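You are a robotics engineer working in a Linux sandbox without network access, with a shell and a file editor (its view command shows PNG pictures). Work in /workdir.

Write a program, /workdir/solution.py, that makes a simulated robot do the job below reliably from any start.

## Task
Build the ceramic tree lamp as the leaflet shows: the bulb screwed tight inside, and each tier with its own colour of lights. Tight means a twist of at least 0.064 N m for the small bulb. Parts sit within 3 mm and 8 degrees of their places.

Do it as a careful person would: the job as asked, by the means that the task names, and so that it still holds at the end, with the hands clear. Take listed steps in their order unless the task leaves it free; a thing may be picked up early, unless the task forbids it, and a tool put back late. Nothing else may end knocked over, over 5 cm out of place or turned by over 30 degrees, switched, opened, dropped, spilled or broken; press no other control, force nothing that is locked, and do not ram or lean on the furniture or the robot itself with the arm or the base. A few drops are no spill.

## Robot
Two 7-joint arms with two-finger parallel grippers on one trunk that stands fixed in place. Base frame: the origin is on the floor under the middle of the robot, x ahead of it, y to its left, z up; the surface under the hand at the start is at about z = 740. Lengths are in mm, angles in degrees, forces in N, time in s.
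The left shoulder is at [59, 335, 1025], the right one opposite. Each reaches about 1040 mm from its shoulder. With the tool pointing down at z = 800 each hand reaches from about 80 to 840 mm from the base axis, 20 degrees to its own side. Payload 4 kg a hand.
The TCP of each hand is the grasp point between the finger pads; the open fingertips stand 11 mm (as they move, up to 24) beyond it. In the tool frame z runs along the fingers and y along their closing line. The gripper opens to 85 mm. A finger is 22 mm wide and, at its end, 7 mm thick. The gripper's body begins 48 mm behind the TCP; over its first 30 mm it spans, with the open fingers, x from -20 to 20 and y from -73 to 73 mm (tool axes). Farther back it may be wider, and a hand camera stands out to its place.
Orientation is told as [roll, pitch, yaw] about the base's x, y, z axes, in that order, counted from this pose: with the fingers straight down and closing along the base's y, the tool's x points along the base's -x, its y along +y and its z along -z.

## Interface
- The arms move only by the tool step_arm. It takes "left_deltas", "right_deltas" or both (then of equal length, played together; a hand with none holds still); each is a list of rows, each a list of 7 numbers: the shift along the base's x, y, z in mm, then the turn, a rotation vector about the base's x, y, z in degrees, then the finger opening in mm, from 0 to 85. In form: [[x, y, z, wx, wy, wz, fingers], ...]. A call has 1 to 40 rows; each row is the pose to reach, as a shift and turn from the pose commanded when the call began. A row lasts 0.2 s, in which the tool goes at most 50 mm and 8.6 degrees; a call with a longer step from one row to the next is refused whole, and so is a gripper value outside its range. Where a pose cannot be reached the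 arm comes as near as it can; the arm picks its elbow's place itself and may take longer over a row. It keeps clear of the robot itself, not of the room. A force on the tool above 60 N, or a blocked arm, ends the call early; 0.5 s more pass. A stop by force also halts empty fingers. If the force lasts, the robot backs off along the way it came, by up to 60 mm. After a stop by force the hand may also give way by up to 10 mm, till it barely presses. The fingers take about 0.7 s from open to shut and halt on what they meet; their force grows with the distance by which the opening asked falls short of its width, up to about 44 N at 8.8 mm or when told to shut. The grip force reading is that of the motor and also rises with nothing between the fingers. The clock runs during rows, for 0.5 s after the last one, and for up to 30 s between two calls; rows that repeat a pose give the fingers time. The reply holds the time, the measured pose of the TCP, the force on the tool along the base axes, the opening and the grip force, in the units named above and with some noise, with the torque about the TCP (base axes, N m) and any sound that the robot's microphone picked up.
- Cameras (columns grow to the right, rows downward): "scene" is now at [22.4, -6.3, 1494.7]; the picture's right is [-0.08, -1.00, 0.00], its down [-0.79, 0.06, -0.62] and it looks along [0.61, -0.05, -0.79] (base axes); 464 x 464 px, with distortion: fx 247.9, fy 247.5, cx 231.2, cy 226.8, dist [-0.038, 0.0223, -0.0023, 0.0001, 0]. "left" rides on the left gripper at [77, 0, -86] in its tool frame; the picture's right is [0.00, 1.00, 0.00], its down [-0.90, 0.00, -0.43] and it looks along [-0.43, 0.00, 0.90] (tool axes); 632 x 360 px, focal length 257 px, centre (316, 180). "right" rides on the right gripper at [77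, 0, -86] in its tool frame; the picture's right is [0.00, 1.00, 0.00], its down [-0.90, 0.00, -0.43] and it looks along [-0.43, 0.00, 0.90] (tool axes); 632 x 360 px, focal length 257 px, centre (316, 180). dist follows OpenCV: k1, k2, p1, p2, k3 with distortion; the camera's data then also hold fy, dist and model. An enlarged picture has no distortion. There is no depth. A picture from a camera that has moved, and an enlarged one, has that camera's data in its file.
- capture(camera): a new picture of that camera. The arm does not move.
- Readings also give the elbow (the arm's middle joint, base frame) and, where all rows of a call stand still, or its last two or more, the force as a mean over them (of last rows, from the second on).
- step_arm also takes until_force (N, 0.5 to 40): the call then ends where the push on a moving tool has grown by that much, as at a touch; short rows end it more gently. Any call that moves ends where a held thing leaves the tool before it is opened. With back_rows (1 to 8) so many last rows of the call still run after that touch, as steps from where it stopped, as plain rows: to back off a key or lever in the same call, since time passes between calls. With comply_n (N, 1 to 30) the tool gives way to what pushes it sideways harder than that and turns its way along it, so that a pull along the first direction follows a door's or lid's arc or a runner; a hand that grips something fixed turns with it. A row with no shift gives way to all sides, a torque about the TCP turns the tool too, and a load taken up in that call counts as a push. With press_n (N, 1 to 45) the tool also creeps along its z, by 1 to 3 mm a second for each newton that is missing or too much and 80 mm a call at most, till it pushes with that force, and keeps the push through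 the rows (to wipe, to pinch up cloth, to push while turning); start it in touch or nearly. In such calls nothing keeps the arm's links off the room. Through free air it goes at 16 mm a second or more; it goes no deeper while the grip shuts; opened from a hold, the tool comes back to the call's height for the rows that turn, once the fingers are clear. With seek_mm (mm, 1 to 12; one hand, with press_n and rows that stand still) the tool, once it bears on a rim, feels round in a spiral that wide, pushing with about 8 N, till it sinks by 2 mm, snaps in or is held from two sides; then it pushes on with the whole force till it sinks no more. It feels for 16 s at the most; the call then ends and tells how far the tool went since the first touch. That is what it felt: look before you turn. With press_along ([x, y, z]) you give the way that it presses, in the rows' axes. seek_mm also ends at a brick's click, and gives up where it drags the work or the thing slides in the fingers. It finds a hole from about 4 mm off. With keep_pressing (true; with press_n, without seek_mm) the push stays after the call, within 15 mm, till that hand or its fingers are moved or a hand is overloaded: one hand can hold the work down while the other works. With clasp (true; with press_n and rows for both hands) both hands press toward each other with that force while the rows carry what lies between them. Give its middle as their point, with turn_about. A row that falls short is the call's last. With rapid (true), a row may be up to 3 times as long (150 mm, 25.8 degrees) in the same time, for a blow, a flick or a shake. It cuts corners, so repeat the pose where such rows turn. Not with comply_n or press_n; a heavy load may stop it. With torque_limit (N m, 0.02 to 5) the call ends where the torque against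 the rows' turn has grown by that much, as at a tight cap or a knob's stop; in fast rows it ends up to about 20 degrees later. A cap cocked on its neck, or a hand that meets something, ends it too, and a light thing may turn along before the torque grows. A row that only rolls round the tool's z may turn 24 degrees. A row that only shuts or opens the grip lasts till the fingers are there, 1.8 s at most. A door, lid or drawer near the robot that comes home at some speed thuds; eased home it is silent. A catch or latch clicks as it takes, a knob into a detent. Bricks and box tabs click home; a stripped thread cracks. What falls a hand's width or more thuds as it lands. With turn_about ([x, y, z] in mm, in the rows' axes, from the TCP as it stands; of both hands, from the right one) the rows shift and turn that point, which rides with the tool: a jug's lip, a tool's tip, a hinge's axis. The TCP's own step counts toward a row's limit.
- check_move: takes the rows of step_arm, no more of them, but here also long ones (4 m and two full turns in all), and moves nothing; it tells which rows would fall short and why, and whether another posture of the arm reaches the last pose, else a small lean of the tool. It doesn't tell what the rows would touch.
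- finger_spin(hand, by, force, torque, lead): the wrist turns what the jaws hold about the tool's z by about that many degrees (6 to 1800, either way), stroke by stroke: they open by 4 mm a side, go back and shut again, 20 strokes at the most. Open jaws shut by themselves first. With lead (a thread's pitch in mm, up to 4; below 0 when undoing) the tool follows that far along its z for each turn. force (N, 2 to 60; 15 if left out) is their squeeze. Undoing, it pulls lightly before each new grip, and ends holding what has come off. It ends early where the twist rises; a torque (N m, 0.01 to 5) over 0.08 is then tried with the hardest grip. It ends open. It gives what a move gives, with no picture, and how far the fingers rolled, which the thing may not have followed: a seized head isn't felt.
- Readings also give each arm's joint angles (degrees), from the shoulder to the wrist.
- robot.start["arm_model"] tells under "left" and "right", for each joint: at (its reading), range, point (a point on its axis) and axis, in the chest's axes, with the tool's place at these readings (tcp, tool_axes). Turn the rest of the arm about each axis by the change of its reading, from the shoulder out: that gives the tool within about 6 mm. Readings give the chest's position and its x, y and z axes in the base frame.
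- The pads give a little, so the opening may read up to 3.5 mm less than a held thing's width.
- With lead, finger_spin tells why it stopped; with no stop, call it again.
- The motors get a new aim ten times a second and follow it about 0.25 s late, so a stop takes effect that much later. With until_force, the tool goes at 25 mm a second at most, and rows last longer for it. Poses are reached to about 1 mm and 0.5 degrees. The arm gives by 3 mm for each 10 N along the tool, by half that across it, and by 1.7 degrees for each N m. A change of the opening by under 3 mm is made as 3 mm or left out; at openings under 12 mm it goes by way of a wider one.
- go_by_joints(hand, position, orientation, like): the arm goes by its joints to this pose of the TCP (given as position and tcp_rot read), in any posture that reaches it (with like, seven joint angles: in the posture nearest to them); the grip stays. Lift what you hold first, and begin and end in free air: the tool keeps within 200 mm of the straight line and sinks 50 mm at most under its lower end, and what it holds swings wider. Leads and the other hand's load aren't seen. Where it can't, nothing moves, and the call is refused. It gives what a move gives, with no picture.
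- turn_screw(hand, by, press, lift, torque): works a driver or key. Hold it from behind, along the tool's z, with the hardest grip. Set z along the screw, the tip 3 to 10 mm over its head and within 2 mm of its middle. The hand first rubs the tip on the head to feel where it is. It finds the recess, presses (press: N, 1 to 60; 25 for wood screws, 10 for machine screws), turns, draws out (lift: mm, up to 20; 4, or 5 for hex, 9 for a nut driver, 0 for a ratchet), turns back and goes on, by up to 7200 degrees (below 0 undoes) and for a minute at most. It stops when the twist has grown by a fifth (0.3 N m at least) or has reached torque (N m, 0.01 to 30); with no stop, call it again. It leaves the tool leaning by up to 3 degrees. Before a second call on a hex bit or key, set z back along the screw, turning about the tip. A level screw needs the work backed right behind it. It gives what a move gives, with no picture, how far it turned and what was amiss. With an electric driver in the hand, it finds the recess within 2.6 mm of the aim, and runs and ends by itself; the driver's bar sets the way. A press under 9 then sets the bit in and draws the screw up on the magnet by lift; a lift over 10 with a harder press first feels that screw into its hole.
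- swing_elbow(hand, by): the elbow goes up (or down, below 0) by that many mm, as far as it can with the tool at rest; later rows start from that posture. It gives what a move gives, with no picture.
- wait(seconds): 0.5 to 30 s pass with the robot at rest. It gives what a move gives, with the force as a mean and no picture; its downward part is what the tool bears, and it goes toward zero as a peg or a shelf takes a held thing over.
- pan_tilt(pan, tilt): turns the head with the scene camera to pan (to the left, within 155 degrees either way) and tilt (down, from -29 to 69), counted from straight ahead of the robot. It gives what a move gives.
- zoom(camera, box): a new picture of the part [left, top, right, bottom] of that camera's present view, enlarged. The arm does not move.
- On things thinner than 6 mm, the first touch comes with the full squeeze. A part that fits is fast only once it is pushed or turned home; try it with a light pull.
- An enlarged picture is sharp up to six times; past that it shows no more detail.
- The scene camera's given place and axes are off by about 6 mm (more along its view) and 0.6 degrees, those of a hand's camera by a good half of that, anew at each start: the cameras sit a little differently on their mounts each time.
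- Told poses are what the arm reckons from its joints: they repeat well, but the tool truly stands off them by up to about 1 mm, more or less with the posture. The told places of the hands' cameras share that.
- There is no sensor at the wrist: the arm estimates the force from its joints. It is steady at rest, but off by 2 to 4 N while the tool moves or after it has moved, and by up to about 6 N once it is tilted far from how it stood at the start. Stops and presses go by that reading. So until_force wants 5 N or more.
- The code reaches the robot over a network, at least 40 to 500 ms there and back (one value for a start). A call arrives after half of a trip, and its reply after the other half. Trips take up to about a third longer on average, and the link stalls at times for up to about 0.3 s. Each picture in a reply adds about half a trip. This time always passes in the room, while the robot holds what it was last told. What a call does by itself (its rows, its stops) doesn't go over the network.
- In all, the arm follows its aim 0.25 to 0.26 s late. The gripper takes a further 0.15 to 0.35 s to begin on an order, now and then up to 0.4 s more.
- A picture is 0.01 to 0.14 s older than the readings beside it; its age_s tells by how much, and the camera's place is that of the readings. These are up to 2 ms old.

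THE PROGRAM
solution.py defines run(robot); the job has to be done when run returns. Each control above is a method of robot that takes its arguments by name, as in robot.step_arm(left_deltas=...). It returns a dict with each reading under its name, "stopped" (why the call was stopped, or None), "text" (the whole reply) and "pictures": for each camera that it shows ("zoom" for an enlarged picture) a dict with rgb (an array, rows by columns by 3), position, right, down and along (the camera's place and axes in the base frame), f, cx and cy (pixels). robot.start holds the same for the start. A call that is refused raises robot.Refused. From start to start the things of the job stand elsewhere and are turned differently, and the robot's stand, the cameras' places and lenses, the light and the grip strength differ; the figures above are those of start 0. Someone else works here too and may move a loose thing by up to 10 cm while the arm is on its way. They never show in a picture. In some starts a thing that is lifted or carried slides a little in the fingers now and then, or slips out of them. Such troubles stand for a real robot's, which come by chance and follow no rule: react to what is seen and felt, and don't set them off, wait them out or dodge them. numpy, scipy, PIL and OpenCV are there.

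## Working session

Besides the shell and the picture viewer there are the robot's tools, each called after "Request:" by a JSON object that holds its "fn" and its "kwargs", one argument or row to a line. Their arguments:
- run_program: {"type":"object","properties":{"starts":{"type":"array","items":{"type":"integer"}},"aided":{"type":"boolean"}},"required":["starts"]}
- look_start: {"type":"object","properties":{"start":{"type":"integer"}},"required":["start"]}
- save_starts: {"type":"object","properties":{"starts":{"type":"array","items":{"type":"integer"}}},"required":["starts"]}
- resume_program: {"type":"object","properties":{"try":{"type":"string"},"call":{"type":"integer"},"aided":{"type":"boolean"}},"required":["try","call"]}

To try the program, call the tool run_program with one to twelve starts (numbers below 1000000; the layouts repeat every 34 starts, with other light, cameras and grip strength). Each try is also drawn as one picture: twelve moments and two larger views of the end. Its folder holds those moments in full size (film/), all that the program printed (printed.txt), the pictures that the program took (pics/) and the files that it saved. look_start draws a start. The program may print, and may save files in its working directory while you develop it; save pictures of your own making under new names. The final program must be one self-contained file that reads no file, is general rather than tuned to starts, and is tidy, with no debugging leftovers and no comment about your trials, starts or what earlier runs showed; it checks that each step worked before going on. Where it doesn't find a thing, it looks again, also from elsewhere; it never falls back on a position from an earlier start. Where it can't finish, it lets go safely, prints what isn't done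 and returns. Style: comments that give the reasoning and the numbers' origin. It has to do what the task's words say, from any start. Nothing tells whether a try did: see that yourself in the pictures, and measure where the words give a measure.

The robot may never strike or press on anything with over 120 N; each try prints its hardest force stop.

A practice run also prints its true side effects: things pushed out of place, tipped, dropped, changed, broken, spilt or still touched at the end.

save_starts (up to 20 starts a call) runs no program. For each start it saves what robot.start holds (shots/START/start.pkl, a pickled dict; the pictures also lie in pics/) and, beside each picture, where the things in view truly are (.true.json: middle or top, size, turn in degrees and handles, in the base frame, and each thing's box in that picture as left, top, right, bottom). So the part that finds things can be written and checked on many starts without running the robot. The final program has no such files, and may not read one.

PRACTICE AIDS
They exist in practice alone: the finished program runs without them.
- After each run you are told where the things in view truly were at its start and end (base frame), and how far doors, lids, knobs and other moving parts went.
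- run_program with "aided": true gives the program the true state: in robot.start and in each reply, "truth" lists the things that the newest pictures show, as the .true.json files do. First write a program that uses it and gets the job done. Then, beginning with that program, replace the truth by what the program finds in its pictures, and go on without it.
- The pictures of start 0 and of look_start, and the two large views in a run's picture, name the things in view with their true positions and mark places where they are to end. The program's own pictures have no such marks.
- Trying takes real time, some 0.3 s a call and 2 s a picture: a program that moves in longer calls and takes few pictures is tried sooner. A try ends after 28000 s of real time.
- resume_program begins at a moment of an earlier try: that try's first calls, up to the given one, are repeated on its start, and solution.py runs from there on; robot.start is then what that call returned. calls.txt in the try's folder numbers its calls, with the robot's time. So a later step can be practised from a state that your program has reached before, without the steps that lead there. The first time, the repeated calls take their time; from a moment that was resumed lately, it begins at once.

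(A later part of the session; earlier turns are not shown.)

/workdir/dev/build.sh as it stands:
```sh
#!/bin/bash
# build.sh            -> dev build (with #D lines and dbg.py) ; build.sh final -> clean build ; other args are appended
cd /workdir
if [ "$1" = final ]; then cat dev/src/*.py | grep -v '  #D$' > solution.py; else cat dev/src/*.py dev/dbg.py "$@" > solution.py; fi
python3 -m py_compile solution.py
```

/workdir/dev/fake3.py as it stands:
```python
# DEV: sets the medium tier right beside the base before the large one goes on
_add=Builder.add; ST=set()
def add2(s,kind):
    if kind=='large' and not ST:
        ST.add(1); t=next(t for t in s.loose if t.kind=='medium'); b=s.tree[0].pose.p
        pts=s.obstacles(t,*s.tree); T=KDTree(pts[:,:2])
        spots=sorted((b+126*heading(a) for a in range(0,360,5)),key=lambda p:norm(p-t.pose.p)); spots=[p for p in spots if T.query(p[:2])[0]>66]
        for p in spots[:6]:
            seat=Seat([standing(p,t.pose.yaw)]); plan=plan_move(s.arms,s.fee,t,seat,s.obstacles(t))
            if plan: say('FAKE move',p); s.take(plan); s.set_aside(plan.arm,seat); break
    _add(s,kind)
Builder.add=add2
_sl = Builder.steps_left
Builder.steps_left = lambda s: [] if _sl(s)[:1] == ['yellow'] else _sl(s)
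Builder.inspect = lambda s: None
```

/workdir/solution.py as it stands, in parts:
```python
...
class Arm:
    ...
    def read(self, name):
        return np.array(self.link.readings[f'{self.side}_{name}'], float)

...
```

Request:
{"fn": "run_program", "kwargs": {
  "starts": [380,388,377]
}}

```text
start 380: the program ran to its end; ended at 558 s after 278 calls; force stops 0; side effects: none; picture: runs/061_start380/film.png
truly, at the start (base frame, mm): lamp base middle [654.0, -81.0, 763.0], turned -135.0 degrees; large tree tier middle [818.0, 53.0, 770.0], turned -130.0 degrees; red twist light middle [669.0, 217.0, 758.0], turned 34.0 degrees; red twist light middle [305.0, -181.0, 758.0], turned -99.0 degrees; red twist light middle [379.0, -118.0, 758.0], turned 32.0 degrees; red twist light middle [416.0, -162.0, 758.0], turned -91.0 degrees; medium tree tier middle [563.0, -225.0, 769.0], turned -134.0 degrees; yellow twist light middle [387.0, -43.0, 758.0], turned 91.0 degrees; yellow twist light middle [537.0, 103.0, 758.0], turned 122.0 degrees; yellow twist light middle [601.0, 164.0, 758.0], turned 158.0 degrees; yellow twist light middle [644.0, 81.0, 765.0], turned -135.0 degrees; small tree tier middle [403.0, -265.0, 768.0], turned -110.0 degrees; blue twist light middle [723.0, 150.0, 758.0], turned 55.0 degrees; blue twist light middle [471.0, -162.0, 758.0], turned -158.0 degrees; blue twist light middle [695.0, 192.0, 758.0], turned -28.0 degrees; blue twist light middle [775.0, -126.0, 758.0], turned 81.0 degrees
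truly, at the end (base frame, mm): lamp base middle [654.0, -81.0, 763.0], turned -137.0 degrees; large tree tier middle [654.0, -81.0, 804.0], turned -137.0 degrees; red twist light middle [606.0, -30.0, 801.0], turned 19.0 degrees; red twist light middle [705.0, -33.0, 801.0], turned 113.0 degrees; red twist light middle [603.0, -129.0, 801.0], turned 32.0 degrees; red twist light middle [702.0, -132.0, 801.0], turned -151.0 degrees; medium tree tier middle [654.0, -82.0, 851.0], turned -137.0 degrees; yellow twist light middle [387.0, -43.0, 758.0], turned 91.0 degrees; yellow twist light middle [537.0, 103.0, 758.0], turned 122.0 degrees; yellow twist light middle [601.0, 164.0, 758.0], turned 158.0 degrees; yellow twist light middle [644.0, 81.0, 765.0], turned -135.0 degrees; small tree tier middle [403.0, -265.0, 768.0], turned -110.0 degrees; blue twist light middle [723.0, 150.0, 758.0], turned 55.0 degrees; blue twist light middle [471.0, -162.0, 758.0], turned -158.0 degrees; blue twist light middle [695.0, 192.0, 758.0], turned -28.0 degrees; blue twist light middle [775.0, -126.0, 758.0], turned 81.0 degrees

start 388: the program ran to its end; ended at 632 s after 305 calls; force stops 0; side effects: none; picture: runs/061_start388/film.png
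truly, at the start (base frame, mm): lamp base middle [667.0, -80.0, 763.0], turned -133.0 degrees; large tree tier middle [812.0, 34.0, 770.0], turned -132.0 degrees; red twist light middle [421.0, -3.0, 758.0], turned 26.0 degrees; red twist light middle [672.0, 216.0, 758.0], turned -176.0 degrees; red twist light middle [464.0, 37.0, 758.0], turned -62.0 degrees; red twist light middle [643.0, -222.0, 758.0], turned 60.0 degrees; medium tree tier middle [548.0, -180.0, 769.0], turned -129.0 degrees; yellow twist light middle [862.0, 141.0, 758.0], turned -65.0 degrees; yellow twist light middle [372.0, -128.0, 758.0], turned 39.0 degrees; yellow twist light middle [521.0, 88.0, 758.0], turned 26.0 degrees; yellow twist light middle [559.0, 127.0, 758.0], turned -91.0 degrees; small tree tier middle [403.0, -270.0, 768.0], turned 14.0 degrees; blue twist light middle [374.0, -66.0, 758.0], turned -119.0 degrees; blue twist light middle [348.0, -166.0, 758.0], turned 158.0 degrees; blue twist light middle [595.0, -302.0, 758.0], turned 33.0 degrees; blue twist light middle [492.0, -71.0, 765.0], turned -135.0 degrees
truly, at the end (base frame, mm): lamp base middle [667.0, -80.0, 763.0], turned -137.0 degrees; large tree tier middle [667.0, -80.0, 804.0], turned -137.0 degrees; red twist light middle [619.0, -29.0, 801.0], turned 42.0 degrees; red twist light middle [718.0, -32.0, 801.0], turned -102.0 degrees; red twist light middle [616.0, -128.0, 801.0], turned -47.0 degrees; red twist light middle [715.0, -131.0, 801.0], turned 17.0 degrees; medium tree tier middle [666.0, -80.0, 851.0], turned -137.0 degrees; yellow twist light middle [862.0, 141.0, 758.0], turned -65.0 degrees; yellow twist light middle [372.0, -128.0, 758.0], turned 39.0 degrees; yellow twist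 light middle [521.0, 88.0, 758.0], turned 26.0 degrees; yellow twist light middle [559.0, 127.0, 758.0], turned -91.0 degrees; small tree tier middle [403.0, -270.0, 768.0], turned 14.0 degrees; blue twist light middle [374.0, -66.0, 758.0], turned -119.0 degrees; blue twist light middle [348.0, -166.0, 758.0], turned 158.0 degrees; blue twist light middle [595.0, -302.0, 758.0], turned 33.0 degrees; blue twist light middle [492.0, -71.0, 765.0], turned -135.0 degrees

start 377: the program ran to its end; ended at 564 s after 283 calls; force stops 0; side effects: none; picture: runs/061_start377/film.png
truly, at the start (base frame, mm): lamp base middle [715.0, -133.0, 763.0], turned -142.0 degrees; large tree tier middle [859.0, 0.0, 770.0], turned 25.0 degrees; red twist light middle [477.0, -42.0, 758.0], turned -88.0 degrees; red twist light middle [602.0, 93.0, 758.0], turned -167.0 degrees; red twist light middle [512.0, 3.0, 758.0], turned -106.0 degrees; red twist light middle [654.0, 156.0, 758.0], turned 10.0 degrees; medium tree tier middle [594.0, -248.0, 769.0], turned -141.0 degrees; yellow twist light middle [540.0, 21.0, 758.0], turned -53.0 degrees; yellow twist light middle [651.0, -42.0, 758.0], turned 141.0 degrees; yellow twist light middle [411.0, -89.0, 758.0], turned 109.0 degrees; yellow twist light middle [747.0, 123.0, 758.0], turned 158.0 degrees; small tree tier middle [407.0, -225.0, 768.0], turned -47.0 degrees; blue twist light middle [715.0, 144.0, 758.0], turned -122.0 degrees; blue twist light middle [395.0, -141.0, 758.0], turned 51.0 degrees; blue twist light middle [744.0, 223.0, 758.0], turned 12.0 degrees; blue twist light middle [528.0, -107.0, 765.0], turned -135.0 degrees
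truly, at the end (base frame, mm): lamp base middle [713.0, -132.0, 763.0], turned -149.0 degrees; large tree tier middle [712.0, -133.0, 804.0], turned -59.0 degrees; red twist light middle [653.0, -169.0, 801.0], turned -29.0 degrees; red twist light middle [676.0, -73.0, 801.0], turned 177.0 degrees; red twist light middle [749.0, -193.0, 801.0], turned -136.0 degrees; red twist light middle [772.0, -97.0, 801.0], turned 57.0 degrees; medium tree tier middle [712.0, -132.0, 851.0], turned -59.0 degrees; yellow twist light middle [540.0, 21.0, 758.0], turned -53.0 degrees; yellow twist light middle [651.0, -42.0, 758.0], turned 141.0 degrees; yellow twist light middle [411.0, -89.0, 758.0], turned 109.0 degrees; yellow twist light middle [747.0, 123.0, 758.0], turned 158.0 degrees; small tree tier middle [407.0, -225.0, 768.0], turned -47.0 degrees; blue twist light middle [715.0, 144.0, 758.0], turned -122.0 degrees; blue twist light middle [395.0, -141.0, 758.0], turned 51.0 degrees; blue twist light middle [744.0, 223.0, 758.0], turned 12.0 degrees; blue twist light middle [528.0, -107.0, 765.0], turned -135.0 degrees
```

```bash
cd /workdir; for s in 380 388 377; do grep -E "FAKE|Trying|take medium|put medium|seated" runs/061_start$s/log.txt | cut -c1-120; done; dev/build.sh final; cp solution.py dev/final_062.py; cp -r dev/src /tmp/src_062; python3 - <<'EOF'
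import ast,re
s=open('/workdir/solution.py').read(); t=ast.parse(s)
names={n.id for n in ast.walk(t) if isinstance(n,ast.Name) and isinstance(n.ctx,ast.Load)}|{n.attr for n in ast.walk(t) if isinstance(n,ast.Attribute)}
defs=[n.name for n in ast.walk(t) if isinstance(n,(ast.FunctionDef,ast.ClassDef))]+[x.id for n in t.body if isinstance(n,ast.Assign) for x in ast.walk(n.targets[0]) if isinstance(x,ast.Name)]
print('unused',[d for d in defs if d not in names and not d.startswith('__')]); print(max(map(len,s.split('\n'))),[l for l in s.split('\n') if re.search(r'\b(say|rec|checkpoint|open|truth)\(|#D|last_refit',l) and 'is_open' not in l])
EOF
```

```text
  325 FAKE move [591.5 -189.3 740.0]
  325 take medium tier right 0.81 [46.5 0.0 -0.0] [563.4 -226.0 811.8] 31 16.00
  339 put medium tier [591.5 -189.3 740.0] [46.3 -0.0 0.0]
  390   #18 seated 4 [-0.5 -0.8 0.1] 0.11 [-0.5 -0.8 0.0] 0.22
  526 take medium tier right 0.10 [46.5 0.0 -0.0] [591.5 -189.3 811.8] 31 16.00
  542 put medium tier [654.5 -80.5 822.0] [43.3 0.3 -0.3]
  558   #52 seated 4 [-0.5 -0.6 -0.4] 0.14 [-0.5 -0.6 0.0] -0.01
Trying again: the grip on the bulb has to be chosen anew.
  386 FAKE move [570.3 -161.4 740.0]
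  386 take medium tier right 0.81 [51.0 0.0 -0.0] [545.5 -180.2 811.8] 31 16.00
  400 put medium tier [570.3 -161.4 740.0] [51.1 -0.2 -0.0]
  452   #24 seated 4 [-1.0 0.5 -0.3] 0.04 [-1.0 0.6 0.0] 0.02
  600 take medium tier right 0.11 [51.0 0.0 -0.0] [570.3 -161.4 811.8] 31 16.00
  616 put medium tier [666.9 -80.3 822.0] [42.8 -0.7 -0.2]
  632   #58 seated 4 [-0.4 0.3 0.3] 0.03 [-0.4 0.4 0.0] -0.16
  331 FAKE move [622.9 -220.9 740.0]
  331 take medium tier right 0.80 [38.3 0.0 -0.0] [591.8 -246.9 811.8] 31 16.00
  345 put medium tier [622.9 -220.9 740.0] [38.4 0.1 -0.0]
  389   #18 seated 4 [-0.3 -0.9 -0.5] 0.09 [-0.4 -0.8 0.0] 0.07
  533 take medium tier right 0.59 [38.3 -4.0 -0.0] [623.8 -220.1 811.8] 31 16.00
  546 put medium tier [712.0 -132.1 822.0] [120.7 -3.5 -0.0]
  564   #52 seated 4 [-0.7 0.1 -0.4] 0.27 [-0.6 0.0 0.0] -0.24
unused []
135 []
```

Request:
{"fn": "run_program", "kwargs": {
  "starts": [494,495,496,497,498,499,500,501,502,503,504,505]
}}

```text
start 494: the program ran to its end; ended at 1044 s after 542 calls; force stops 0; side effects: none; picture: runs/062_start494/film.png
truly, at the start (base frame, mm): lamp base middle [623.0, -217.0, 763.0], turned 134.0 degrees; large tree tier middle [794.0, -77.0, 770.0], turned -124.0 degrees; red twist light middle [645.0, 71.0, 758.0], turned 167.0 degrees; red twist light middle [551.0, -148.0, 758.0], turned -41.0 degrees; red twist light middle [334.0, -202.0, 758.0], turned 152.0 degrees; red twist light middle [739.0, 103.0, 758.0], turned 6.0 degrees; medium tree tier middle [503.0, -384.0, 769.0], turned 27.0 degrees; yellow twist light middle [697.0, -281.0, 758.0], turned 45.0 degrees; yellow twist light middle [374.0, -281.0, 758.0], turned -155.0 degrees; yellow twist light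 middle [462.0, -263.0, 758.0], turned 77.0 degrees; yellow twist light middle [693.0, 156.0, 758.0], turned -17.0 degrees; small tree tier middle [321.0, -330.0, 768.0], turned -133.0 degrees; blue twist light middle [552.0, 35.0, 758.0], turned 167.0 degrees; blue twist light middle [536.0, -266.0, 758.0], turned -159.0 degrees; blue twist light middle [446.0, -66.0, 758.0], turned -14.0 degrees; blue twist light middle [492.0, -5.0, 758.0], turned -5.0 degrees
truly, at the end (base frame, mm): lamp base middle [620.0, -214.0, 763.0], turned 132.0 degrees; large tree tier middle [620.0, -215.0, 804.0], turned -138.0 degrees; red twist light middle [672.0, -168.0, 801.0], turned 169.0 degrees; red twist light middle [667.0, -267.0, 801.0], turned -44.0 degrees; red twist light middle [568.0, -261.0, 801.0], turned 152.0 degrees; red twist light middle [573.0, -162.0, 801.0], turned -10.0 degrees; medium tree tier middle [619.0, -215.0, 851.0], turned 42.0 degrees; yellow twist light middle [616.0, -266.0, 849.0], turned -16.0 degrees; yellow twist light middle [671.0, -218.0, 849.0], turned -166.0 degrees; yellow twist light middle [567.0, -212.0, 849.0], turned 63.0 degrees; yellow twist light middle [622.0, -163.0, 849.0], turned 162.0 degrees; small tree tier middle [618.0, -215.0, 896.0], turned -138.0 degrees; blue twist light middle [594.0, -188.0, 895.0], turned -14.0 degrees; blue twist light middle [591.0, -239.0, 895.0], turned -148.0 degrees; blue twist light middle [642.0, -241.0, 895.0], turned -14.0 degrees; blue twist light middle [645.0, -191.0, 895.0], turned 39.0 degrees
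The lamp is built.

start 495: the program ran to its end; ended at 1210 s after 551 calls; force stops 0; side effects: none; picture: runs/062_start495/film.png
truly, at the start (base frame, mm): lamp base middle [671.0, -239.0, 763.0], turned 136.0 degrees; large tree tier middle [805.0, -45.0, 770.0], turned -135.0 degrees; red twist light middle [553.0, -208.0, 758.0], turned -92.0 degrees; red twist light middle [616.0, 115.0, 758.0], turned -104.0 degrees; red twist light middle [515.0, -197.0, 758.0], turned -157.0 degrees; red twist light middle [607.0, -147.0, 758.0], turned -62.0 degrees; medium tree tier middle [559.0, -343.0, 769.0], turned -55.0 degrees; yellow twist light middle [568.0, 67.0, 758.0], turned 54.0 degrees; yellow twist light middle [740.0, -137.0, 758.0], turned -57.0 degrees; yellow twist light middle [416.0, -79.0, 758.0], turned 101.0 degrees; yellow twist light middle [660.0, 127.0, 758.0], turned -46.0 degrees; small tree tier middle [415.0, -296.0, 768.0], turned -130.0 degrees; blue twist light middle [700.0, 149.0, 758.0], turned -45.0 degrees; blue twist light middle [557.0, -149.0, 758.0], turned -134.0 degrees; blue twist light middle [457.0, -52.0, 758.0], turned -82.0 degrees; tree tip middle [743.0, 93.0, 761.0], turned -139.0 degrees
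truly, at the end (base frame, mm): lamp base middle [670.0, -240.0, 763.0], turned 133.0 degrees; large tree tier middle [670.0, -241.0, 804.0], turned -137.0 degrees; red twist light middle [721.0, -192.0, 801.0], turned -93.0 degrees; red twist light middle [718.0, -291.0, 801.0], turned -165.0 degrees; red twist light middle [619.0, -288.0, 801.0], turned -140.0 degrees; red twist light middle [622.0, -190.0, 801.0], turned -50.0 degrees; medium tree tier middle [669.0, -240.0, 851.0], turned -46.0 degrees; yellow twist light middle [618.0, -240.0, 849.0], turned 56.0 degrees; yellow twist light middle [668.0, -292.0, 849.0], turned 16.0 degrees; yellow twist light middle [721.0, -241.0, 849.0], turned 72.0 degrees; yellow twist light middle [671.0, -188.0, 849.0], turned -28.0 degrees; small tree tier middle [670.0, -240.0, 896.0], turned -136.0 degrees; blue twist light middle [645.0, -214.0, 895.0], turned -91.0 degrees; blue twist light middle [694.0, -266.0, 895.0], turned -163.0 degrees; blue twist light middle [696.0, -216.0, 895.0], turned -4.0 degrees; tree tip middle [670.0, -240.0, 933.0], turned -136.0 degrees
Trying again: the bulb is not where it was.
The lamp is built.

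start 496: the program ran to its end; ended at 1106 s after 590 calls; force stops 0; side effects: none; picture: runs/062_start496/film.png
truly, at the start (base frame, mm): lamp base middle [683.0, -131.0, 763.0], turned -45.0 degrees; large tree tier middle [811.0, 25.0, 770.0], turned 66.0 degrees; red twist light middle [567.0, -164.0, 758.0], turned -121.0 degrees; red twist light middle [370.0, -180.0, 758.0], turned 164.0 degrees; red twist light middle [691.0, 207.0, 758.0], turned 150.0 degrees; medium tree tier middle [474.0, -278.0, 769.0], turned -2.0 degrees; yellow twist light middle [562.0, -115.0, 758.0], turned -35.0 degrees; yellow twist light middle [705.0, 96.0, 758.0], turned -69.0 degrees; yellow twist light middle [576.0, -71.0, 758.0], turned 48.0 degrees; yellow twist light middle [528.0, -138.0, 758.0], turned 86.0 degrees; small tree tier middle [287.0, -229.0, 768.0], turned 88.0 degrees; blue twist light middle [342.0, -82.0, 758.0], turned 79.0 degrees; blue twist light middle [457.0, -46.0, 765.0], turned -135.0 degrees; blue twist light middle [493.0, 60.0, 758.0], turned -156.0 degrees; blue twist light middle [534.0, 84.0, 758.0], turned -120.0 degrees; tree tip middle [728.0, 160.0, 761.0], turned -129.0 degrees
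truly, at the end (base frame, mm): lamp base middle [682.0, -135.0, 763.0], turned -67.0 degrees; large tree tier middle [681.0, -135.0, 804.0], turned 113.0 degrees; red twist light middle [617.0, -162.0, 801.0], turned -136.0 degrees; red twist light middle [745.0, -108.0, 801.0], turned 150.0 degrees; medium tree tier middle [681.0, -136.0, 851.0], turned 23.0 degrees; yellow twist light middle [661.0, -184.0, 849.0], turned -3.0 degrees; yellow twist light middle [729.0, -156.0, 849.0], turned -118.0 degrees; yellow twist light middle [633.0, -116.0, 849.0], turned 32.0 degrees; yellow twist light middle [700.0, -87.0, 849.0], turned 117.0 degrees; small tree tier middle [681.0, -136.0, 896.0], turned -157.0 degrees; blue twist light middle [714.0, -122.0, 895.0], turned -134.0 degrees; blue twist light middle [667.0, -103.0, 895.0], turned 159.0 degrees; blue twist light middle [648.0, -150.0, 895.0], turned -61.0 degrees; tree tip middle [681.0, -136.0, 933.0], turned -157.0 degrees; star middle [681.0, -136.0, 970.0], turned -67.0 degrees; small bulb middle [682.0, -135.0, 800.0], turned -77.0 degrees
Trying again: the grip on the bulb has to be chosen anew.
Trying again: the grip on the bulb has to be chosen anew.
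The lamp is built.

start 497: the program ran to its end; ended at 1094 s after 497 calls; force stops 0; side effects: none; picture: runs/062_start497/film.png
truly, at the start (base frame, mm): lamp base middle [655.0, -213.0, 763.0], turned -133.0 degrees; large tree tier middle [826.0, -120.0, 770.0], turned -125.0 degrees; red twist light middle [767.0, 79.0, 758.0], turned 94.0 degrees; red twist light middle [424.0, -316.0, 758.0], turned 4.0 degrees; red twist light middle [627.0, 57.0, 758.0], turned 15.0 degrees; red twist light middle [388.0, -367.0, 758.0], turned -99.0 degrees; medium tree tier middle [541.0, -414.0, 769.0], turned 27.0 degrees; yellow twist light middle [409.0, -177.0, 758.0], turned 48.0 degrees; yellow twist light middle [457.0, -105.0, 758.0], turned 131.0 degrees; yellow twist light middle [387.0, -198.0, 758.0], turned 139.0 degrees; yellow twist light middle [733.0, -333.0, 758.0], turned 54.0 degrees; small tree tier middle [307.0, -302.0, 768.0], turned 173.0 degrees; blue twist light middle [531.0, -37.0, 758.0], turned -54.0 degrees; blue twist light middle [390.0, -418.0, 758.0], turned 147.0 degrees; blue twist light middle [509.0, -277.0, 758.0], turned -55.0 degrees; blue twist light middle [773.0, -239.0, 758.0], turned -93.0 degrees
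truly, at the end (base frame, mm): lamp base middle [655.0, -212.0, 763.0], turned -139.0 degrees; large tree tier middle [654.0, -212.0, 804.0], turned -139.0 degrees; red twist light middle [601.0, -258.0, 801.0], turned 141.0 degrees; red twist light middle [608.0, -159.0, 801.0], turned -23.0 degrees; red twist light middle [706.0, -165.0, 801.0], turned 15.0 degrees; medium tree tier middle [654.0, -212.0, 851.0], turned 41.0 degrees; yellow twist light middle [657.0, -161.0, 849.0], turned 4.0 degrees; yellow twist light middle [705.0, -216.0, 849.0], turned 104.0 degrees; yellow twist light middle [650.0, -265.0, 849.0], turned 62.0 degrees; yellow twist light middle [602.0, -209.0, 849.0], turned 37.0 degrees; small tree tier middle [653.0, -212.0, 896.0], turned 131.0 degrees; blue twist light middle [630.0, -185.0, 895.0], turned -114.0 degrees; blue twist light middle [626.0, -236.0, 895.0], turned -24.0 degrees; blue twist light middle [680.0, -189.0, 895.0], turned 58.0 degrees; tree tip middle [653.0, -212.0, 933.0], turned 41.0 degrees; star middle [653.0, -212.0, 970.0], turned -139.0 degrees
The lamp is built.

start 498: the program ran to its end; ended at 1128 s after 606 calls; force stops 0; side effects: none; picture: runs/062_start498/film.png
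truly, at the start (base frame, mm): lamp base middle [470.0, 255.0, 763.0], turned -90.0 degrees; large tree tier middle [504.0, 455.0, 770.0], turned 38.0 degrees; red twist light middle [403.0, 149.0, 758.0], turned -10.0 degrees; red twist light middle [348.0, 191.0, 765.0], turned -90.0 degrees; red twist light middle [541.0, 143.0, 758.0], turned 68.0 degrees; red twist light middle [249.0, 14.0, 758.0], turned -166.0 degrees; medium tree tier middle [497.0, -4.0, 769.0], turned -14.0 degrees; yellow twist light middle [306.0, 320.0, 765.0], turned -90.0 degrees; yellow twist light middle [608.0, 253.0, 758.0], turned -62.0 degrees; yellow twist light middle [258.0, 65.0, 758.0], turned 105.0 degrees; yellow twist light middle [267.0, 344.0, 758.0], turned 146.0 degrees; small tree tier middle [341.0, -29.0, 768.0], turned -47.0 degrees; blue twist light middle [585.0, 136.0, 758.0], turned 35.0 degrees; blue twist light middle [555.0, 296.0, 758.0], turned -56.0 degrees; blue twist light middle [267.0, 304.0, 758.0], turned -16.0 degrees; blue twist light middle [472.0, 166.0, 758.0], turned -61.0 degrees
truly, at the end (base frame, mm): lamp base middle [468.0, 255.0, 763.0], turned -92.0 degrees; large tree tier middle [468.0, 255.0, 804.0], turned -3.0 degrees; red twist light middle [538.0, 251.0, 801.0], turned -9.0 degrees; red twist light middle [464.0, 185.0, 801.0], turned -134.0 degrees; red twist light middle [398.0, 258.0, 801.0], turned 63.0 degrees; medium tree tier middle [468.0, 255.0, 851.0], turned -2.0 degrees; yellow twist light middle [506.0, 291.0, 849.0], turned -45.0 degrees; yellow twist light middle [430.0, 220.0, 849.0], turned -106.0 degrees; small tree tier middle [468.0, 255.0, 896.0], turned -92.0 degrees; blue twist light middle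 [466.0, 220.0, 895.0], turned -12.0 degrees; blue twist light middle [469.0, 291.0, 895.0], turned -13.0 degrees; blue twist light middle [432.0, 257.0, 895.0], turned 150.0 degrees; tree tip middle [468.0, 255.0, 933.0], turned 88.0 degrees; star middle [469.0, 255.0, 970.0], turned -93.0 degrees; small bulb middle [468.0, 255.0, 800.0], turned 87.0 degrees
Trying again: the hole for the bulb is not where it was.
The lamp is built.

start 499: the program ran to its end; ended at 1015 s after 504 calls; force stops 0; side effects: none; picture: runs/062_start499/film.png
truly, at the start (base frame, mm): lamp base middle [614.0, -175.0, 763.0], turned -138.0 degrees; large tree tier middle [766.0, -93.0, 770.0], turned -136.0 degrees; red twist light middle [372.0, -126.0, 758.0], turned -138.0 degrees; red twist light middle [595.0, -371.0, 758.0], turned -28.0 degrees; red twist light middle [515.0, 14.0, 758.0], turned -152.0 degrees; red twist light middle [460.0, -33.0, 758.0], turned 21.0 degrees; medium tree tier middle [504.0, -293.0, 769.0], turned -127.0 degrees; yellow twist light middle [691.0, 51.0, 758.0], turned -87.0 degrees; yellow twist light middle [382.0, -283.0, 758.0], turned -56.0 degrees; yellow twist light middle [699.0, -249.0, 758.0], turned 72.0 degrees; yellow twist light middle [793.0, 31.0, 758.0], turned -41.0 degrees; small tree tier middle [406.0, -381.0, 768.0], turned 47.0 degrees; blue twist light middle [595.0, 94.0, 758.0], turned 7.0 degrees; blue twist light middle [651.0, -340.0, 758.0], turned -179.0 degrees; blue twist light middle [410.0, -82.0, 758.0], turned -49.0 degrees; tree tip middle [740.0, 77.0, 761.0], turned -133.0 degrees
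truly, at the end (base frame, mm): lamp base middle [615.0, -175.0, 763.0], turned -138.0 degrees; large tree tier middle [614.0, -175.0, 804.0], turned -139.0 degrees; red twist light middle [562.0, -221.0, 801.0], turned -125.0 degrees; red twist light middle [568.0, -123.0, 801.0], turned -60.0 degrees; red twist light middle [661.0, -228.0, 801.0], turned 179.0 degrees; red twist light middle [667.0, -129.0, 801.0], turned 30.0 degrees; medium tree tier middle [613.0, -175.0, 851.0], turned -139.0 degrees; yellow twist light middle [610.0, -227.0, 849.0], turned -26.0 degrees; yellow twist light middle [665.0, -179.0, 849.0], turned -72.0 degrees; yellow twist light middle [562.0, -172.0, 849.0], turned 87.0 degrees; yellow twist light middle [616.0, -123.0, 849.0], turned 168.0 degrees; small tree tier middle [614.0, -176.0, 896.0], turned 42.0 degrees; blue twist light middle [590.0, -149.0, 895.0], turned 146.0 degrees; blue twist light middle [638.0, -202.0, 895.0], turned 120.0 degrees; blue twist light middle [640.0, -151.0, 895.0], turned -32.0 degrees; tree tip middle [613.0, -175.0, 933.0], turned -138.0 degrees
The lamp is built.

start 500: the program ran to its end; ended at 1110 s after 569 calls; force stops 0; side effects: none; picture: runs/062_start500/film.png
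truly, at the start (base frame, mm): lamp base middle [654.0, -152.0, 763.0], turned -135.0 degrees; large tree tier middle [812.0, -26.0, 770.0], turned -125.0 degrees; red twist light middle [395.0, -105.0, 758.0], turned -12.0 degrees; red twist light middle [543.0, -181.0, 758.0], turned -77.0 degrees; red twist light middle [581.0, 69.0, 758.0], turned 49.0 degrees; red twist light middle [722.0, 194.0, 758.0], turned 95.0 degrees; medium tree tier middle [563.0, -318.0, 769.0], turned -113.0 degrees; yellow twist light middle [583.0, 10.0, 765.0], turned -135.0 degrees; yellow twist light middle [777.0, -198.0, 758.0], turned 5.0 degrees; yellow twist light middle [426.0, -338.0, 758.0], turned 30.0 degrees; yellow twist light middle [644.0, 10.0, 765.0], turned -135.0 degrees; small tree tier middle [363.0, -233.0, 768.0], turned -17.0 degrees; blue twist light middle [694.0, 160.0, 758.0], turned -35.0 degrees; blue twist light middle [633.0, 140.0, 758.0], turned -115.0 degrees; blue twist light middle [492.0, -26.0, 758.0], turned 144.0 degrees; blue twist light middle [446.0, -71.0, 758.0], turned -133.0 degrees
truly, at the end (base frame, mm): lamp base middle [654.0, -154.0, 763.0], turned -139.0 degrees; large tree tier middle [654.0, -154.0, 804.0], turned -138.0 degrees; red twist light middle [706.0, -108.0, 801.0], turned 1.0 degrees; red twist light middle [602.0, -201.0, 801.0], turned -77.0 degrees; red twist light middle [701.0, -207.0, 801.0], turned 53.0 degrees; red twist light middle [608.0, -102.0, 801.0], turned 81.0 degrees; medium tree tier middle [654.0, -154.0, 851.0], turned -138.0 degrees; yellow twist light middle [651.0, -206.0, 849.0], turned -75.0 degrees; yellow twist light middle [656.0, -102.0, 849.0], turned 96.0 degrees; yellow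 twist light middle [602.0, -152.0, 849.0], turned 30.0 degrees; yellow twist light middle [706.0, -157.0, 849.0], turned -163.0 degrees; small tree tier middle [654.0, -155.0, 896.0], turned -49.0 degrees; blue twist light middle [630.0, -128.0, 895.0], turned -80.0 degrees; blue twist light middle [627.0, -178.0, 895.0], turned -117.0 degrees; blue twist light middle [681.0, -131.0, 895.0], turned 159.0 degrees; blue twist light middle [678.0, -181.0, 895.0], turned -133.0 degrees
Trying again: the bulb is not where it was.
The lamp is built.

start 501: the program ran to its end; ended at 880 s after 502 calls; force stops 0; side effects: none; picture: runs/062_start501/film.png
truly, at the start (base frame, mm): lamp base middle [619.0, -117.0, 763.0], turned -37.0 degrees; large tree tier middle [757.0, 0.0, 770.0], turned -127.0 degrees; red twist light middle [415.0, -18.0, 758.0], turned -77.0 degrees; red twist light middle [678.0, 128.0, 758.0], turned 42.0 degrees; red twist light middle [648.0, 153.0, 758.0], turned 118.0 degrees; medium tree tier middle [504.0, -228.0, 769.0], turned -132.0 degrees; yellow twist light middle [496.0, 66.0, 758.0], turned 20.0 degrees; yellow twist light middle [516.0, -394.0, 758.0], turned -59.0 degrees; yellow twist light middle [631.0, 185.0, 758.0], turned 179.0 degrees; small tree tier middle [317.0, -198.0, 768.0], turned 147.0 degrees; blue twist light middle [575.0, 132.0, 758.0], turned -133.0 degrees; blue twist light middle [457.0, 18.0, 758.0], turned -63.0 degrees; blue twist light middle [578.0, 15.0, 765.0], turned -135.0 degrees; blue twist light middle [582.0, -325.0, 758.0], turned -105.0 degrees; tree tip middle [717.0, 171.0, 761.0], turned 145.0 degrees; star middle [403.0, -130.0, 774.0], turned -135.0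 degrees
truly, at the end (base frame, mm): lamp base middle [619.0, -119.0, 763.0], turned -43.0 degrees; large tree tier middle [618.0, -120.0, 804.0], turned -133.0 degrees; red twist light middle [567.0, -72.0, 801.0], turned -88.0 degrees; red twist light middle [571.0, -171.0, 801.0], turned 41.0 degrees; red twist light middle [666.0, -68.0, 801.0], turned 103.0 degrees; medium tree tier middle [618.0, -120.0, 851.0], turned -133.0 degrees; yellow twist light middle [670.0, -118.0, 849.0], turned 20.0 degrees; yellow twist light middle [616.0, -68.0, 849.0], turned 105.0 degrees; small tree tier middle [618.0, -120.0, 896.0], turned 137.0 degrees; blue twist light middle [644.0, -144.0, 895.0], turned -132.0 degrees; blue twist light middle [592.0, -95.0, 895.0], turned -78.0 degrees; blue twist light middle [643.0, -93.0, 895.0], turned -119.0 degrees; blue twist light middle [594.0, -146.0, 895.0], turned -62.0 degrees; tree tip middle [617.0, -120.0, 933.0], turned 137.0 degrees; star middle [617.0, -119.0, 970.0], turned 138.0 degrees; small bulb middle [619.0, -119.0, 800.0], turned 101.0 degrees
The lamp is built.

start 502: the program ran to its end; ended at 1106 s after 594 calls; force stops 0; side effects: none; picture: runs/062_start502/film.png
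truly, at the start (base frame, mm): lamp base middle [683.0, -52.0, 763.0], turned -130.0 degrees; large tree tier middle [845.0, 56.0, 770.0], turned -117.0 degrees; red twist light middle [839.0, 237.0, 758.0], turned 2.0 degrees; red twist light middle [651.0, -218.0, 758.0], turned -41.0 degrees; red twist light middle [560.0, 47.0, 765.0], turned -134.0 degrees; red twist light middle [664.0, 241.0, 758.0], turned -36.0 degrees; medium tree tier middle [573.0, -159.0, 769.0], turned -127.0 degrees; yellow twist light middle [445.0, 26.0, 758.0], turned 46.0 degrees; yellow twist light middle [538.0, 99.0, 758.0], turned 137.0 degrees; yellow twist light middle [530.0, -295.0, 758.0], turned 104.0 degrees; yellow twist light middle [890.0, 183.0, 758.0], turned 139.0 degrees; small tree tier middle [406.0, -140.0, 768.0], turned -135.0 degrees; blue twist light middle [571.0, 146.0, 758.0], turned 74.0 degrees; blue twist light middle [415.0, -20.0, 758.0], turned -1.0 degrees; blue twist light middle [725.0, 226.0, 758.0], turned -50.0 degrees; blue twist light middle [363.0, -88.0, 758.0], turned -134.0 degrees
truly, at the end (base frame, mm): lamp base middle [683.0, -50.0, 763.0], turned -134.0 degrees; large tree tier middle [683.0, -50.0, 804.0], turned -134.0 degrees; red twist light middle [731.0, 1.0, 801.0], turned 77.0 degrees; red twist light middle [635.0, -100.0, 801.0], turned -26.0 degrees; red twist light middle [733.0, -98.0, 801.0], turned -14.0 degrees; red twist light middle [632.0, -1.0, 801.0], turned -52.0 degrees; medium tree tier middle [683.0, -50.0, 851.0], turned -42.0 degrees; yellow twist light middle [685.0, -101.0, 849.0], turned 92.0 degrees; yellow twist light middle [735.0, -47.0, 849.0], turned 124.0 degrees; yellow twist light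 middle [631.0, -52.0, 849.0], turned 104.0 degrees; yellow twist light middle [681.0, 2.0, 849.0], turned 20.0 degrees; small tree tier middle [683.0, -50.0, 896.0], turned -131.0 degrees; blue twist light middle [656.0, -26.0, 895.0], turned 166.0 degrees; blue twist light middle [659.0, -77.0, 895.0], turned 2.0 degrees; blue twist light middle [710.0, -73.0, 895.0], turned -127.0 degrees; blue twist light middle [706.0, -23.0, 895.0], turned 168.0 degrees
Trying again: something has been moved near the yellow light.
The lamp is built.

start 503: the program ran to its end; ended at 1076 s after 493 calls; force stops 0; side effects: none; picture: runs/062_start503/film.png
truly, at the start (base frame, mm): lamp base middle [520.0, 255.0, 763.0], turned -90.0 degrees; large tree tier middle [555.0, 433.0, 770.0], turned -69.0 degrees; red twist light middle [315.0, 404.0, 758.0], turned -76.0 degrees; red twist light middle [543.0, 166.0, 758.0], turned -94.0 degrees; medium tree tier middle [539.0, 68.0, 769.0], turned -96.0 degrees; yellow twist light middle [321.0, 470.0, 758.0], turned -158.0 degrees; yellow twist light middle [305.0, 138.0, 758.0], turned 103.0 degrees; yellow twist light middle [494.0, -52.0, 758.0], turned -10.0 degrees; yellow twist light middle [440.0, 563.0, 758.0], turned -28.0 degrees; small tree tier middle [395.0, -7.0, 768.0], turned -83.0 degrees; blue twist light middle [303.0, 313.0, 758.0], turned -56.0 degrees; blue twist light middle [625.0, 265.0, 758.0], turned 92.0 degrees; blue twist light middle [448.0, 118.0, 758.0], turned 6.0 degrees; blue twist light middle [314.0, 195.0, 758.0], turned 164.0 degrees; tree tip middle [395.0, 506.0, 761.0], turned -90.0 degrees; star middle [377.0, 93.0, 774.0], turned -90.0 degrees
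truly, at the end (base frame, mm): lamp base middle [520.0, 255.0, 763.0], turned -95.0 degrees; large tree tier middle [520.0, 255.0, 804.0], turned -95.0 degrees; red twist light middle [527.0, 324.0, 801.0], turned -122.0 degrees; medium tree tier middle [520.0, 255.0, 851.0], turned -94.0 degrees; yellow twist light middle [560.0, 289.0, 849.0], turned -10.0 degrees; small tree tier middle [520.0, 255.0, 896.0], turned -93.0 degrees; blue twist light middle [485.0, 257.0, 895.0], turned 95.0 degrees; tree tip middle [521.0, 256.0, 933.0], turned -93.0 degrees; star middle [521.0, 256.0, 970.0], turned -96.0 degrees; small bulb middle [520.0, 255.0, 800.0], turned -17.0 degrees
The lamp is built.

start 504: the program ran to its end; ended at 1304 s after 676 calls; force stops 0; side effects: none; picture: runs/062_start504/film.png
truly, at the start (base frame, mm): lamp base middle [668.0, -83.0, 763.0], turned -137.0 degrees; large tree tier middle [808.0, 23.0, 770.0], turned -130.0 degrees; red twist light middle [740.0, 244.0, 758.0], turned 105.0 degrees; red twist light middle [386.0, -163.0, 758.0], turned -101.0 degrees; red twist light middle [427.0, -17.0, 758.0], turned -66.0 degrees; red twist light middle [749.0, -148.0, 758.0], turned 179.0 degrees; medium tree tier middle [534.0, -202.0, 769.0], turned -133.0 degrees; yellow twist light middle [676.0, 207.0, 758.0], turned -78.0 degrees; yellow twist light middle [323.0, -205.0, 758.0], turned -116.0 degrees; yellow twist light middle [327.0, -131.0, 758.0], turned -172.0 degrees; yellow twist light middle [773.0, 225.0, 758.0], turned 30.0 degrees; small tree tier middle [419.0, -266.0, 768.0], turned 44.0 degrees; blue twist light middle [503.0, 60.0, 758.0], turned -59.0 degrees; blue twist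 light middle [620.0, -1.0, 758.0], turned 32.0 degrees; blue twist light middle [680.0, -195.0, 758.0], turned -144.0 degrees; blue twist light middle [708.0, -176.0, 758.0], turned 160.0 degrees
truly, at the end (base frame, mm): lamp base middle [668.0, -84.0, 763.0], turned -139.0 degrees; large tree tier middle [668.0, -84.0, 804.0], turned -140.0 degrees; red twist light middle [721.0, -39.0, 801.0], turned 178.0 degrees; red twist light middle [614.0, -129.0, 801.0], turned -102.0 degrees; red twist light middle [623.0, -30.0, 801.0], turned -56.0 degrees; red twist light middle [712.0, -137.0, 801.0], turned 165.0 degrees; medium tree tier middle [668.0, -84.0, 851.0], turned -141.0 degrees; yellow twist light middle [673.0, -32.0, 849.0], turned 29.0 degrees; yellow twist light middle [663.0, -135.0, 849.0], turned -58.0 degrees; yellow twist light middle [617.0, -78.0, 849.0], turned 151.0 degrees; yellow twist light middle [720.0, -89.0, 849.0], turned -31.0 degrees; small tree tier middle [668.0, -83.0, 896.0], turned -51.0 degrees; blue twist light middle [646.0, -55.0, 895.0], turned -80.0 degrees; blue twist light middle [696.0, -60.0, 895.0], turned 60.0 degrees; blue twist light middle [641.0, -105.0, 895.0], turned -163.0 degrees; blue twist light middle [691.0, -111.0, 895.0], turned -97.0 degrees
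Trying again: something has been moved near the red light.
Trying again: the small tier has slipped out.
The lamp is built.

start 505: the program ran to its end; ended at 1003 s after 525 calls; force stops 0; side effects: none; picture: runs/062_start505/film.png
truly, at the start (base frame, mm): lamp base middle [554.0, -166.0, 763.0], turned -128.0 degrees; large tree tier middle [739.0, -40.0, 770.0], turned 56.0 degrees; red twist light middle [632.0, 175.0, 758.0], turned -87.0 degrees; red twist light middle [664.0, 157.0, 758.0], turned -118.0 degrees; medium tree tier middle [487.0, -340.0, 769.0], turned 50.0 degrees; yellow twist light middle [364.0, -82.0, 758.0], turned 11.0 degrees; yellow twist light middle [831.0, 31.0, 758.0], turned -22.0 degrees; yellow twist light middle [422.0, -3.0, 758.0], turned -84.0 degrees; yellow twist light middle [605.0, 132.0, 758.0], turned -19.0 degrees; small tree tier middle [309.0, -307.0, 768.0], turned -101.0 degrees; blue twist light middle [535.0, 106.0, 758.0], turned 141.0 degrees; blue twist light middle [421.0, -81.0, 765.0], turned -135.0 degrees; blue twist light middle [460.0, 18.0, 758.0], turned 50.0 degrees; blue twist light middle [619.0, -93.0, 758.0], turned 40.0 degrees; tree tip middle [689.0, 102.0, 761.0], turned -135.0 degrees; star middle [368.0, -165.0, 774.0], turned -135.0 degrees
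truly, at the end (base frame, mm): lamp base middle [554.0, -166.0, 763.0], turned -130.0 degrees; large tree tier middle [553.0, -166.0, 804.0], turned 49.0 degrees; red twist light middle [500.0, -120.0, 801.0], turned -88.0 degrees; red twist light middle [508.0, -219.0, 801.0], turned 136.0 degrees; red twist light middle [607.0, -211.0, 801.0], turned 106.0 degrees; medium tree tier middle [554.0, -166.0, 851.0], turned 50.0 degrees; yellow twist light middle [550.0, -114.0, 849.0], turned -144.0 degrees; yellow twist light middle [502.0, -170.0, 849.0], turned -129.0 degrees; yellow twist light middle [559.0, -217.0, 849.0], turned 27.0 degrees; small tree tier middle [554.0, -166.0, 896.0], turned -130.0 degrees; blue twist light middle [582.0, -189.0, 895.0], turned 110.0 degrees; blue twist light middle [532.0, -194.0, 895.0], turned -118.0 degrees; blue twist light middle [527.0, -143.0, 895.0], turned 68.0 degrees; blue twist light middle [577.0, -138.0, 895.0], turned 37.0 degrees; tree tip middle [554.0, -166.0, 933.0], turned -130.0 degrees; star middle [553.0, -166.0, 970.0], turned -130.0 degrees
Trying again: something has been moved near the yellow light.
The lamp is built.
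```

```bash
cd /workdir/dev; cat ends.py; python3 ends.py 062
```

```text
# end pictures: the lamp cut out of the program's last overview
from v import *
import os
ims=[]
for d in sorted(glob.glob(f'/workdir/runs/{sys.argv[1]}_start*')):
    fs=sorted(glob.glob(d+'/pics/*.png'),key=lambda f:int(os.path.basename(f).split('_')[0]))
    i=[k for k,f in enumerate(fs) if f.endswith('scene.png')][-1]
    tiles=[pic(f) for f in fs[i+1:i+10]]
    if len(tiles)<9: print(d,'no overview'); continue
    first,width=tiles[0],len(tiles[0]['rgb']); margin=int(.9*width)
    large=View(dict(first,rgb=np.zeros((width+2*margin,)*2+(3,),np.uint8),cx=first['cx']+margin,cy=first['cy']+margin),white=white_of(pic(fs[2])['rgb']))
    for tile in map(View,tiles[::-1]):
        ratio=large.f/tile.f; cv2.warpAffine(tile.rgb,np.c_[ratio*np.eye(2),large.middle-ratio*tile.middle],tuple(large.size),large.rgb,borderMode=cv2.BORDER_TRANSPARENT)
    g=max(blobs(cv2.morphologyEx(large.mask('green'),cv2.MORPH_OPEN,np.ones((7,7),np.uint8)),50),key=lambda b:len(b)*np.exp(-norm(b.mean(0)-large.size/2)/300)); p=large.at_height(g.mean(0),830); s=380/300/large.scale(p)*1.15; m=large.project(p+30*UP)
    im=cv2.warpAffine(large.rgb,np.array([[s,0,150-s*m[0]],[0,s,175-s*m[1]]]),(300,370),flags=cv2.INTER_AREA)
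    cv2.putText(im,d.split('start')[-1],(4,18),0,.6,(0,0,0),3); cv2.putText(im,d.split('start')[-1],(4,18),0,.6,(255,255,255),1); ims.append(im)
show(ims,6)
```

View /workdir/dev/z.png

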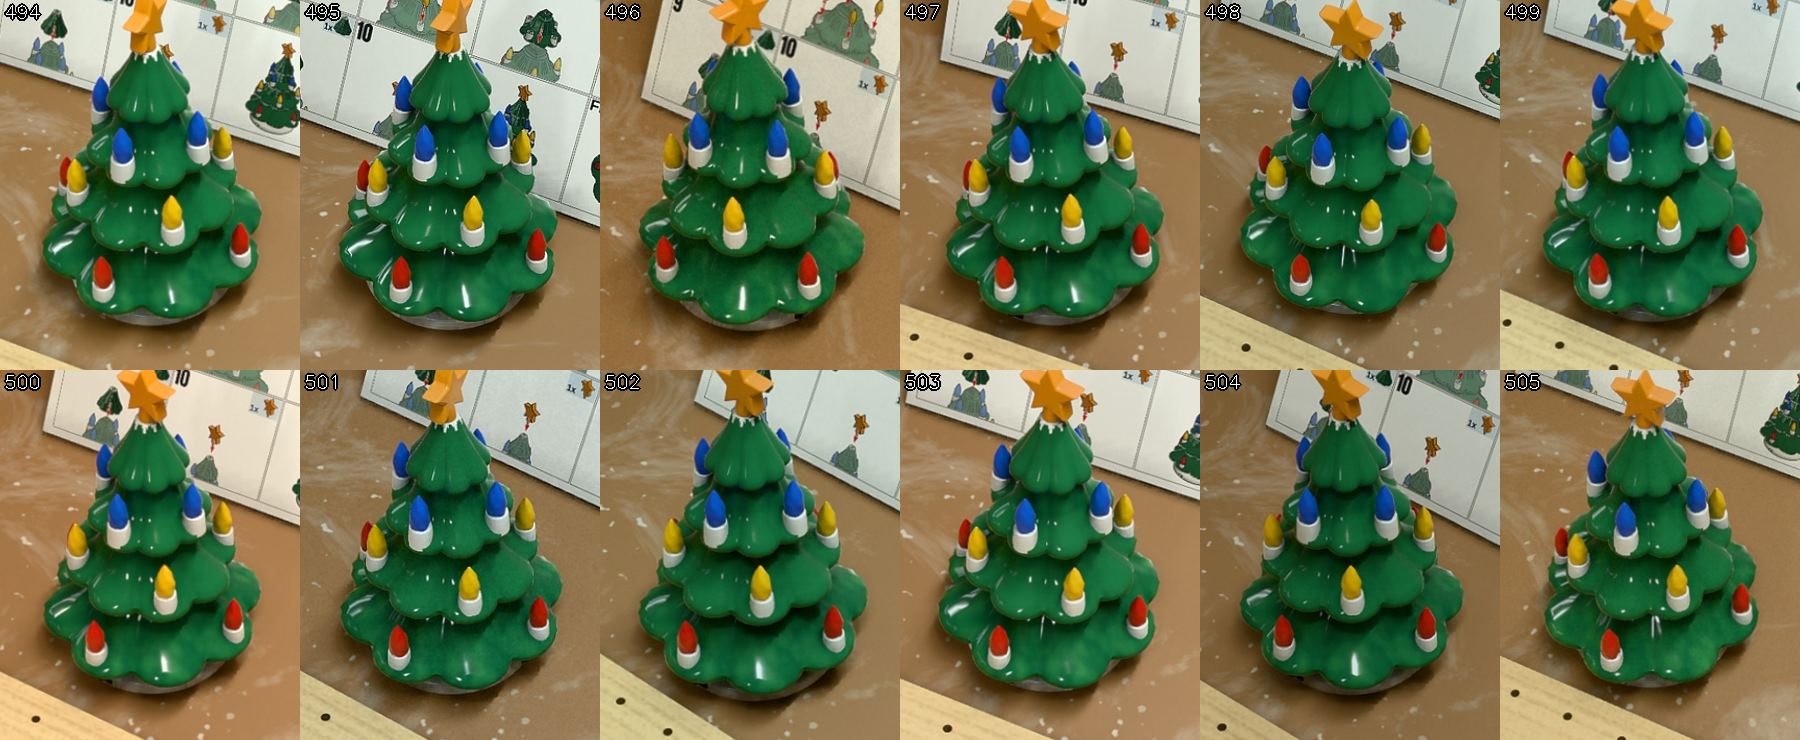

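```bash
cd /workdir/dev; cat pv.py | head -30; for s in 495 498 500; do echo == $s; ls ../runs/062_start$s/pics/*.png | head -75 | xargs -n1 basename | grep -n scene | tr '\n' ' '; echo; done; sed -n 60,135p ../runs/062_start498/calls.txt | cut -c1-60 | awk '{printf "%s | ", $0} END{print ""}' | cut -c1-2500
```

```text
from v import *
import os
def files(run): return {int(os.path.basename(f).split('_')[0]):f for f in glob.glob(f'/workdir/runs/{run}/pics/*.png')}
def sheet(run,ns,cols=4,w=450):
    F=files(run); ims=[]
    for n in ns:
        v=load(F[n]); im=cv2.resize(v.rgb,(w,int(w*.57)),interpolation=cv2.INTER_AREA); cv2.putText(im,str(n),(4,18),0,.6,(255,0,255),2); ims.append(im)
    show(ims,cols)
def listing(run):
    F=files(run); return ' '.join(f'{n}{"S" if "scene" in F[n] else "h" if json.load(open(F[n][:-4]+".json"))["position"][2]>1400 else ""}' for n in sorted(F))
if __name__=='__main__':
    if len(sys.argv)==2: print(listing(sys.argv[1]))
    else: sheet(sys.argv[1],list(map(int,sys.argv[2:])))
== 495
3:000_scene.png 4:014_scene.png 35:119_scene.png 53:191_scene.png 
== 498
3:000_scene.png 4:015_scene.png 32:109_scene.png 43:132_scene.png 65:224_scene.png 
== 500
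3:000_scene.png 4:014_scene.png 28:089_scene.png 50:184_scene.png 
60 138.4 s step_arm | 61 142.9 s step_arm | 62 144.1 s step_arm | 63 146.0 s step_arm | 64 154.7 s step_arm | 65 157.7 s step_arm | 66 159.6 s swing_elbow | 67 160.8 s wait | 68 161.0 s zoom | 69 161.5 s zoom | 70 164.8 s step_arm | 71 167.3 s step_arm | 72 168.6 s step_arm | 73 169.8 s wait | 74 169.9 s zoom | 75 171.5 s step_arm | 76 175.8 s step_arm | 77 176.9 s step_arm | 78 178.0 s wait | 79 178.2 s zoom | 80 179.9 s step_arm | 81 181.1 s wait | 82 181.2 s zoom | 83 182.2 s step_arm | 84 183.3 s wait | 85 183.5 s zoom | 86 184.8 s wait | 87 189.1 s step_arm | 88 191.6 s step_arm | 89 195.1 s go_by_joints | 90 195.2 s capture | 91 195.5 s zoom | 92 195.7 s zoom | 93 195.9 s zoom | 94 196.2 s zoom | 95 196.4 s zoom | 96 196.7 s zoom | 97 196.9 s zoom | 98 197.2 s zoom | 99 197.4 s zoom | 100 202.1 s step_arm | 101 204.2 s step_arm | 102 205.4 s wait | 103 205.5 s zoom | 104 206.6 s step_arm | 105 207.9 s step_arm | 106 212.3 s step_arm | 107 213.6 s step_arm | 108 215.5 s step_arm | 109 220.1 s step_arm | 110 222.1 s step_arm | 111 222.2 s capture | 112 222.5 s zoom | 113 222.7 s zoom | 114 223.0 s zoom | 115 223.3 s zoom | 116 223.6 s zoom | 117 223.8 s zoom | 118 224.1 s zoom | 119 224.3 s zoom | 120 224.6 s zoom | 121 233.3 s step_arm | 122 234.5 s wait | 123 234.6 s zoom | 124 237.6 s step_arm | 125 238.8 s wait | 126 238.9 s zoom | 127 240.3 s zoom | 128 241.4 s step_arm | 129 243.8 s step_arm | 130 245.8 s step_arm | 131 247.0 s wait | 132 247.2 s zoom | 133 249.1 s step_arm | 134 251.4 s step_arm | 135 252.5 s wait | 
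```

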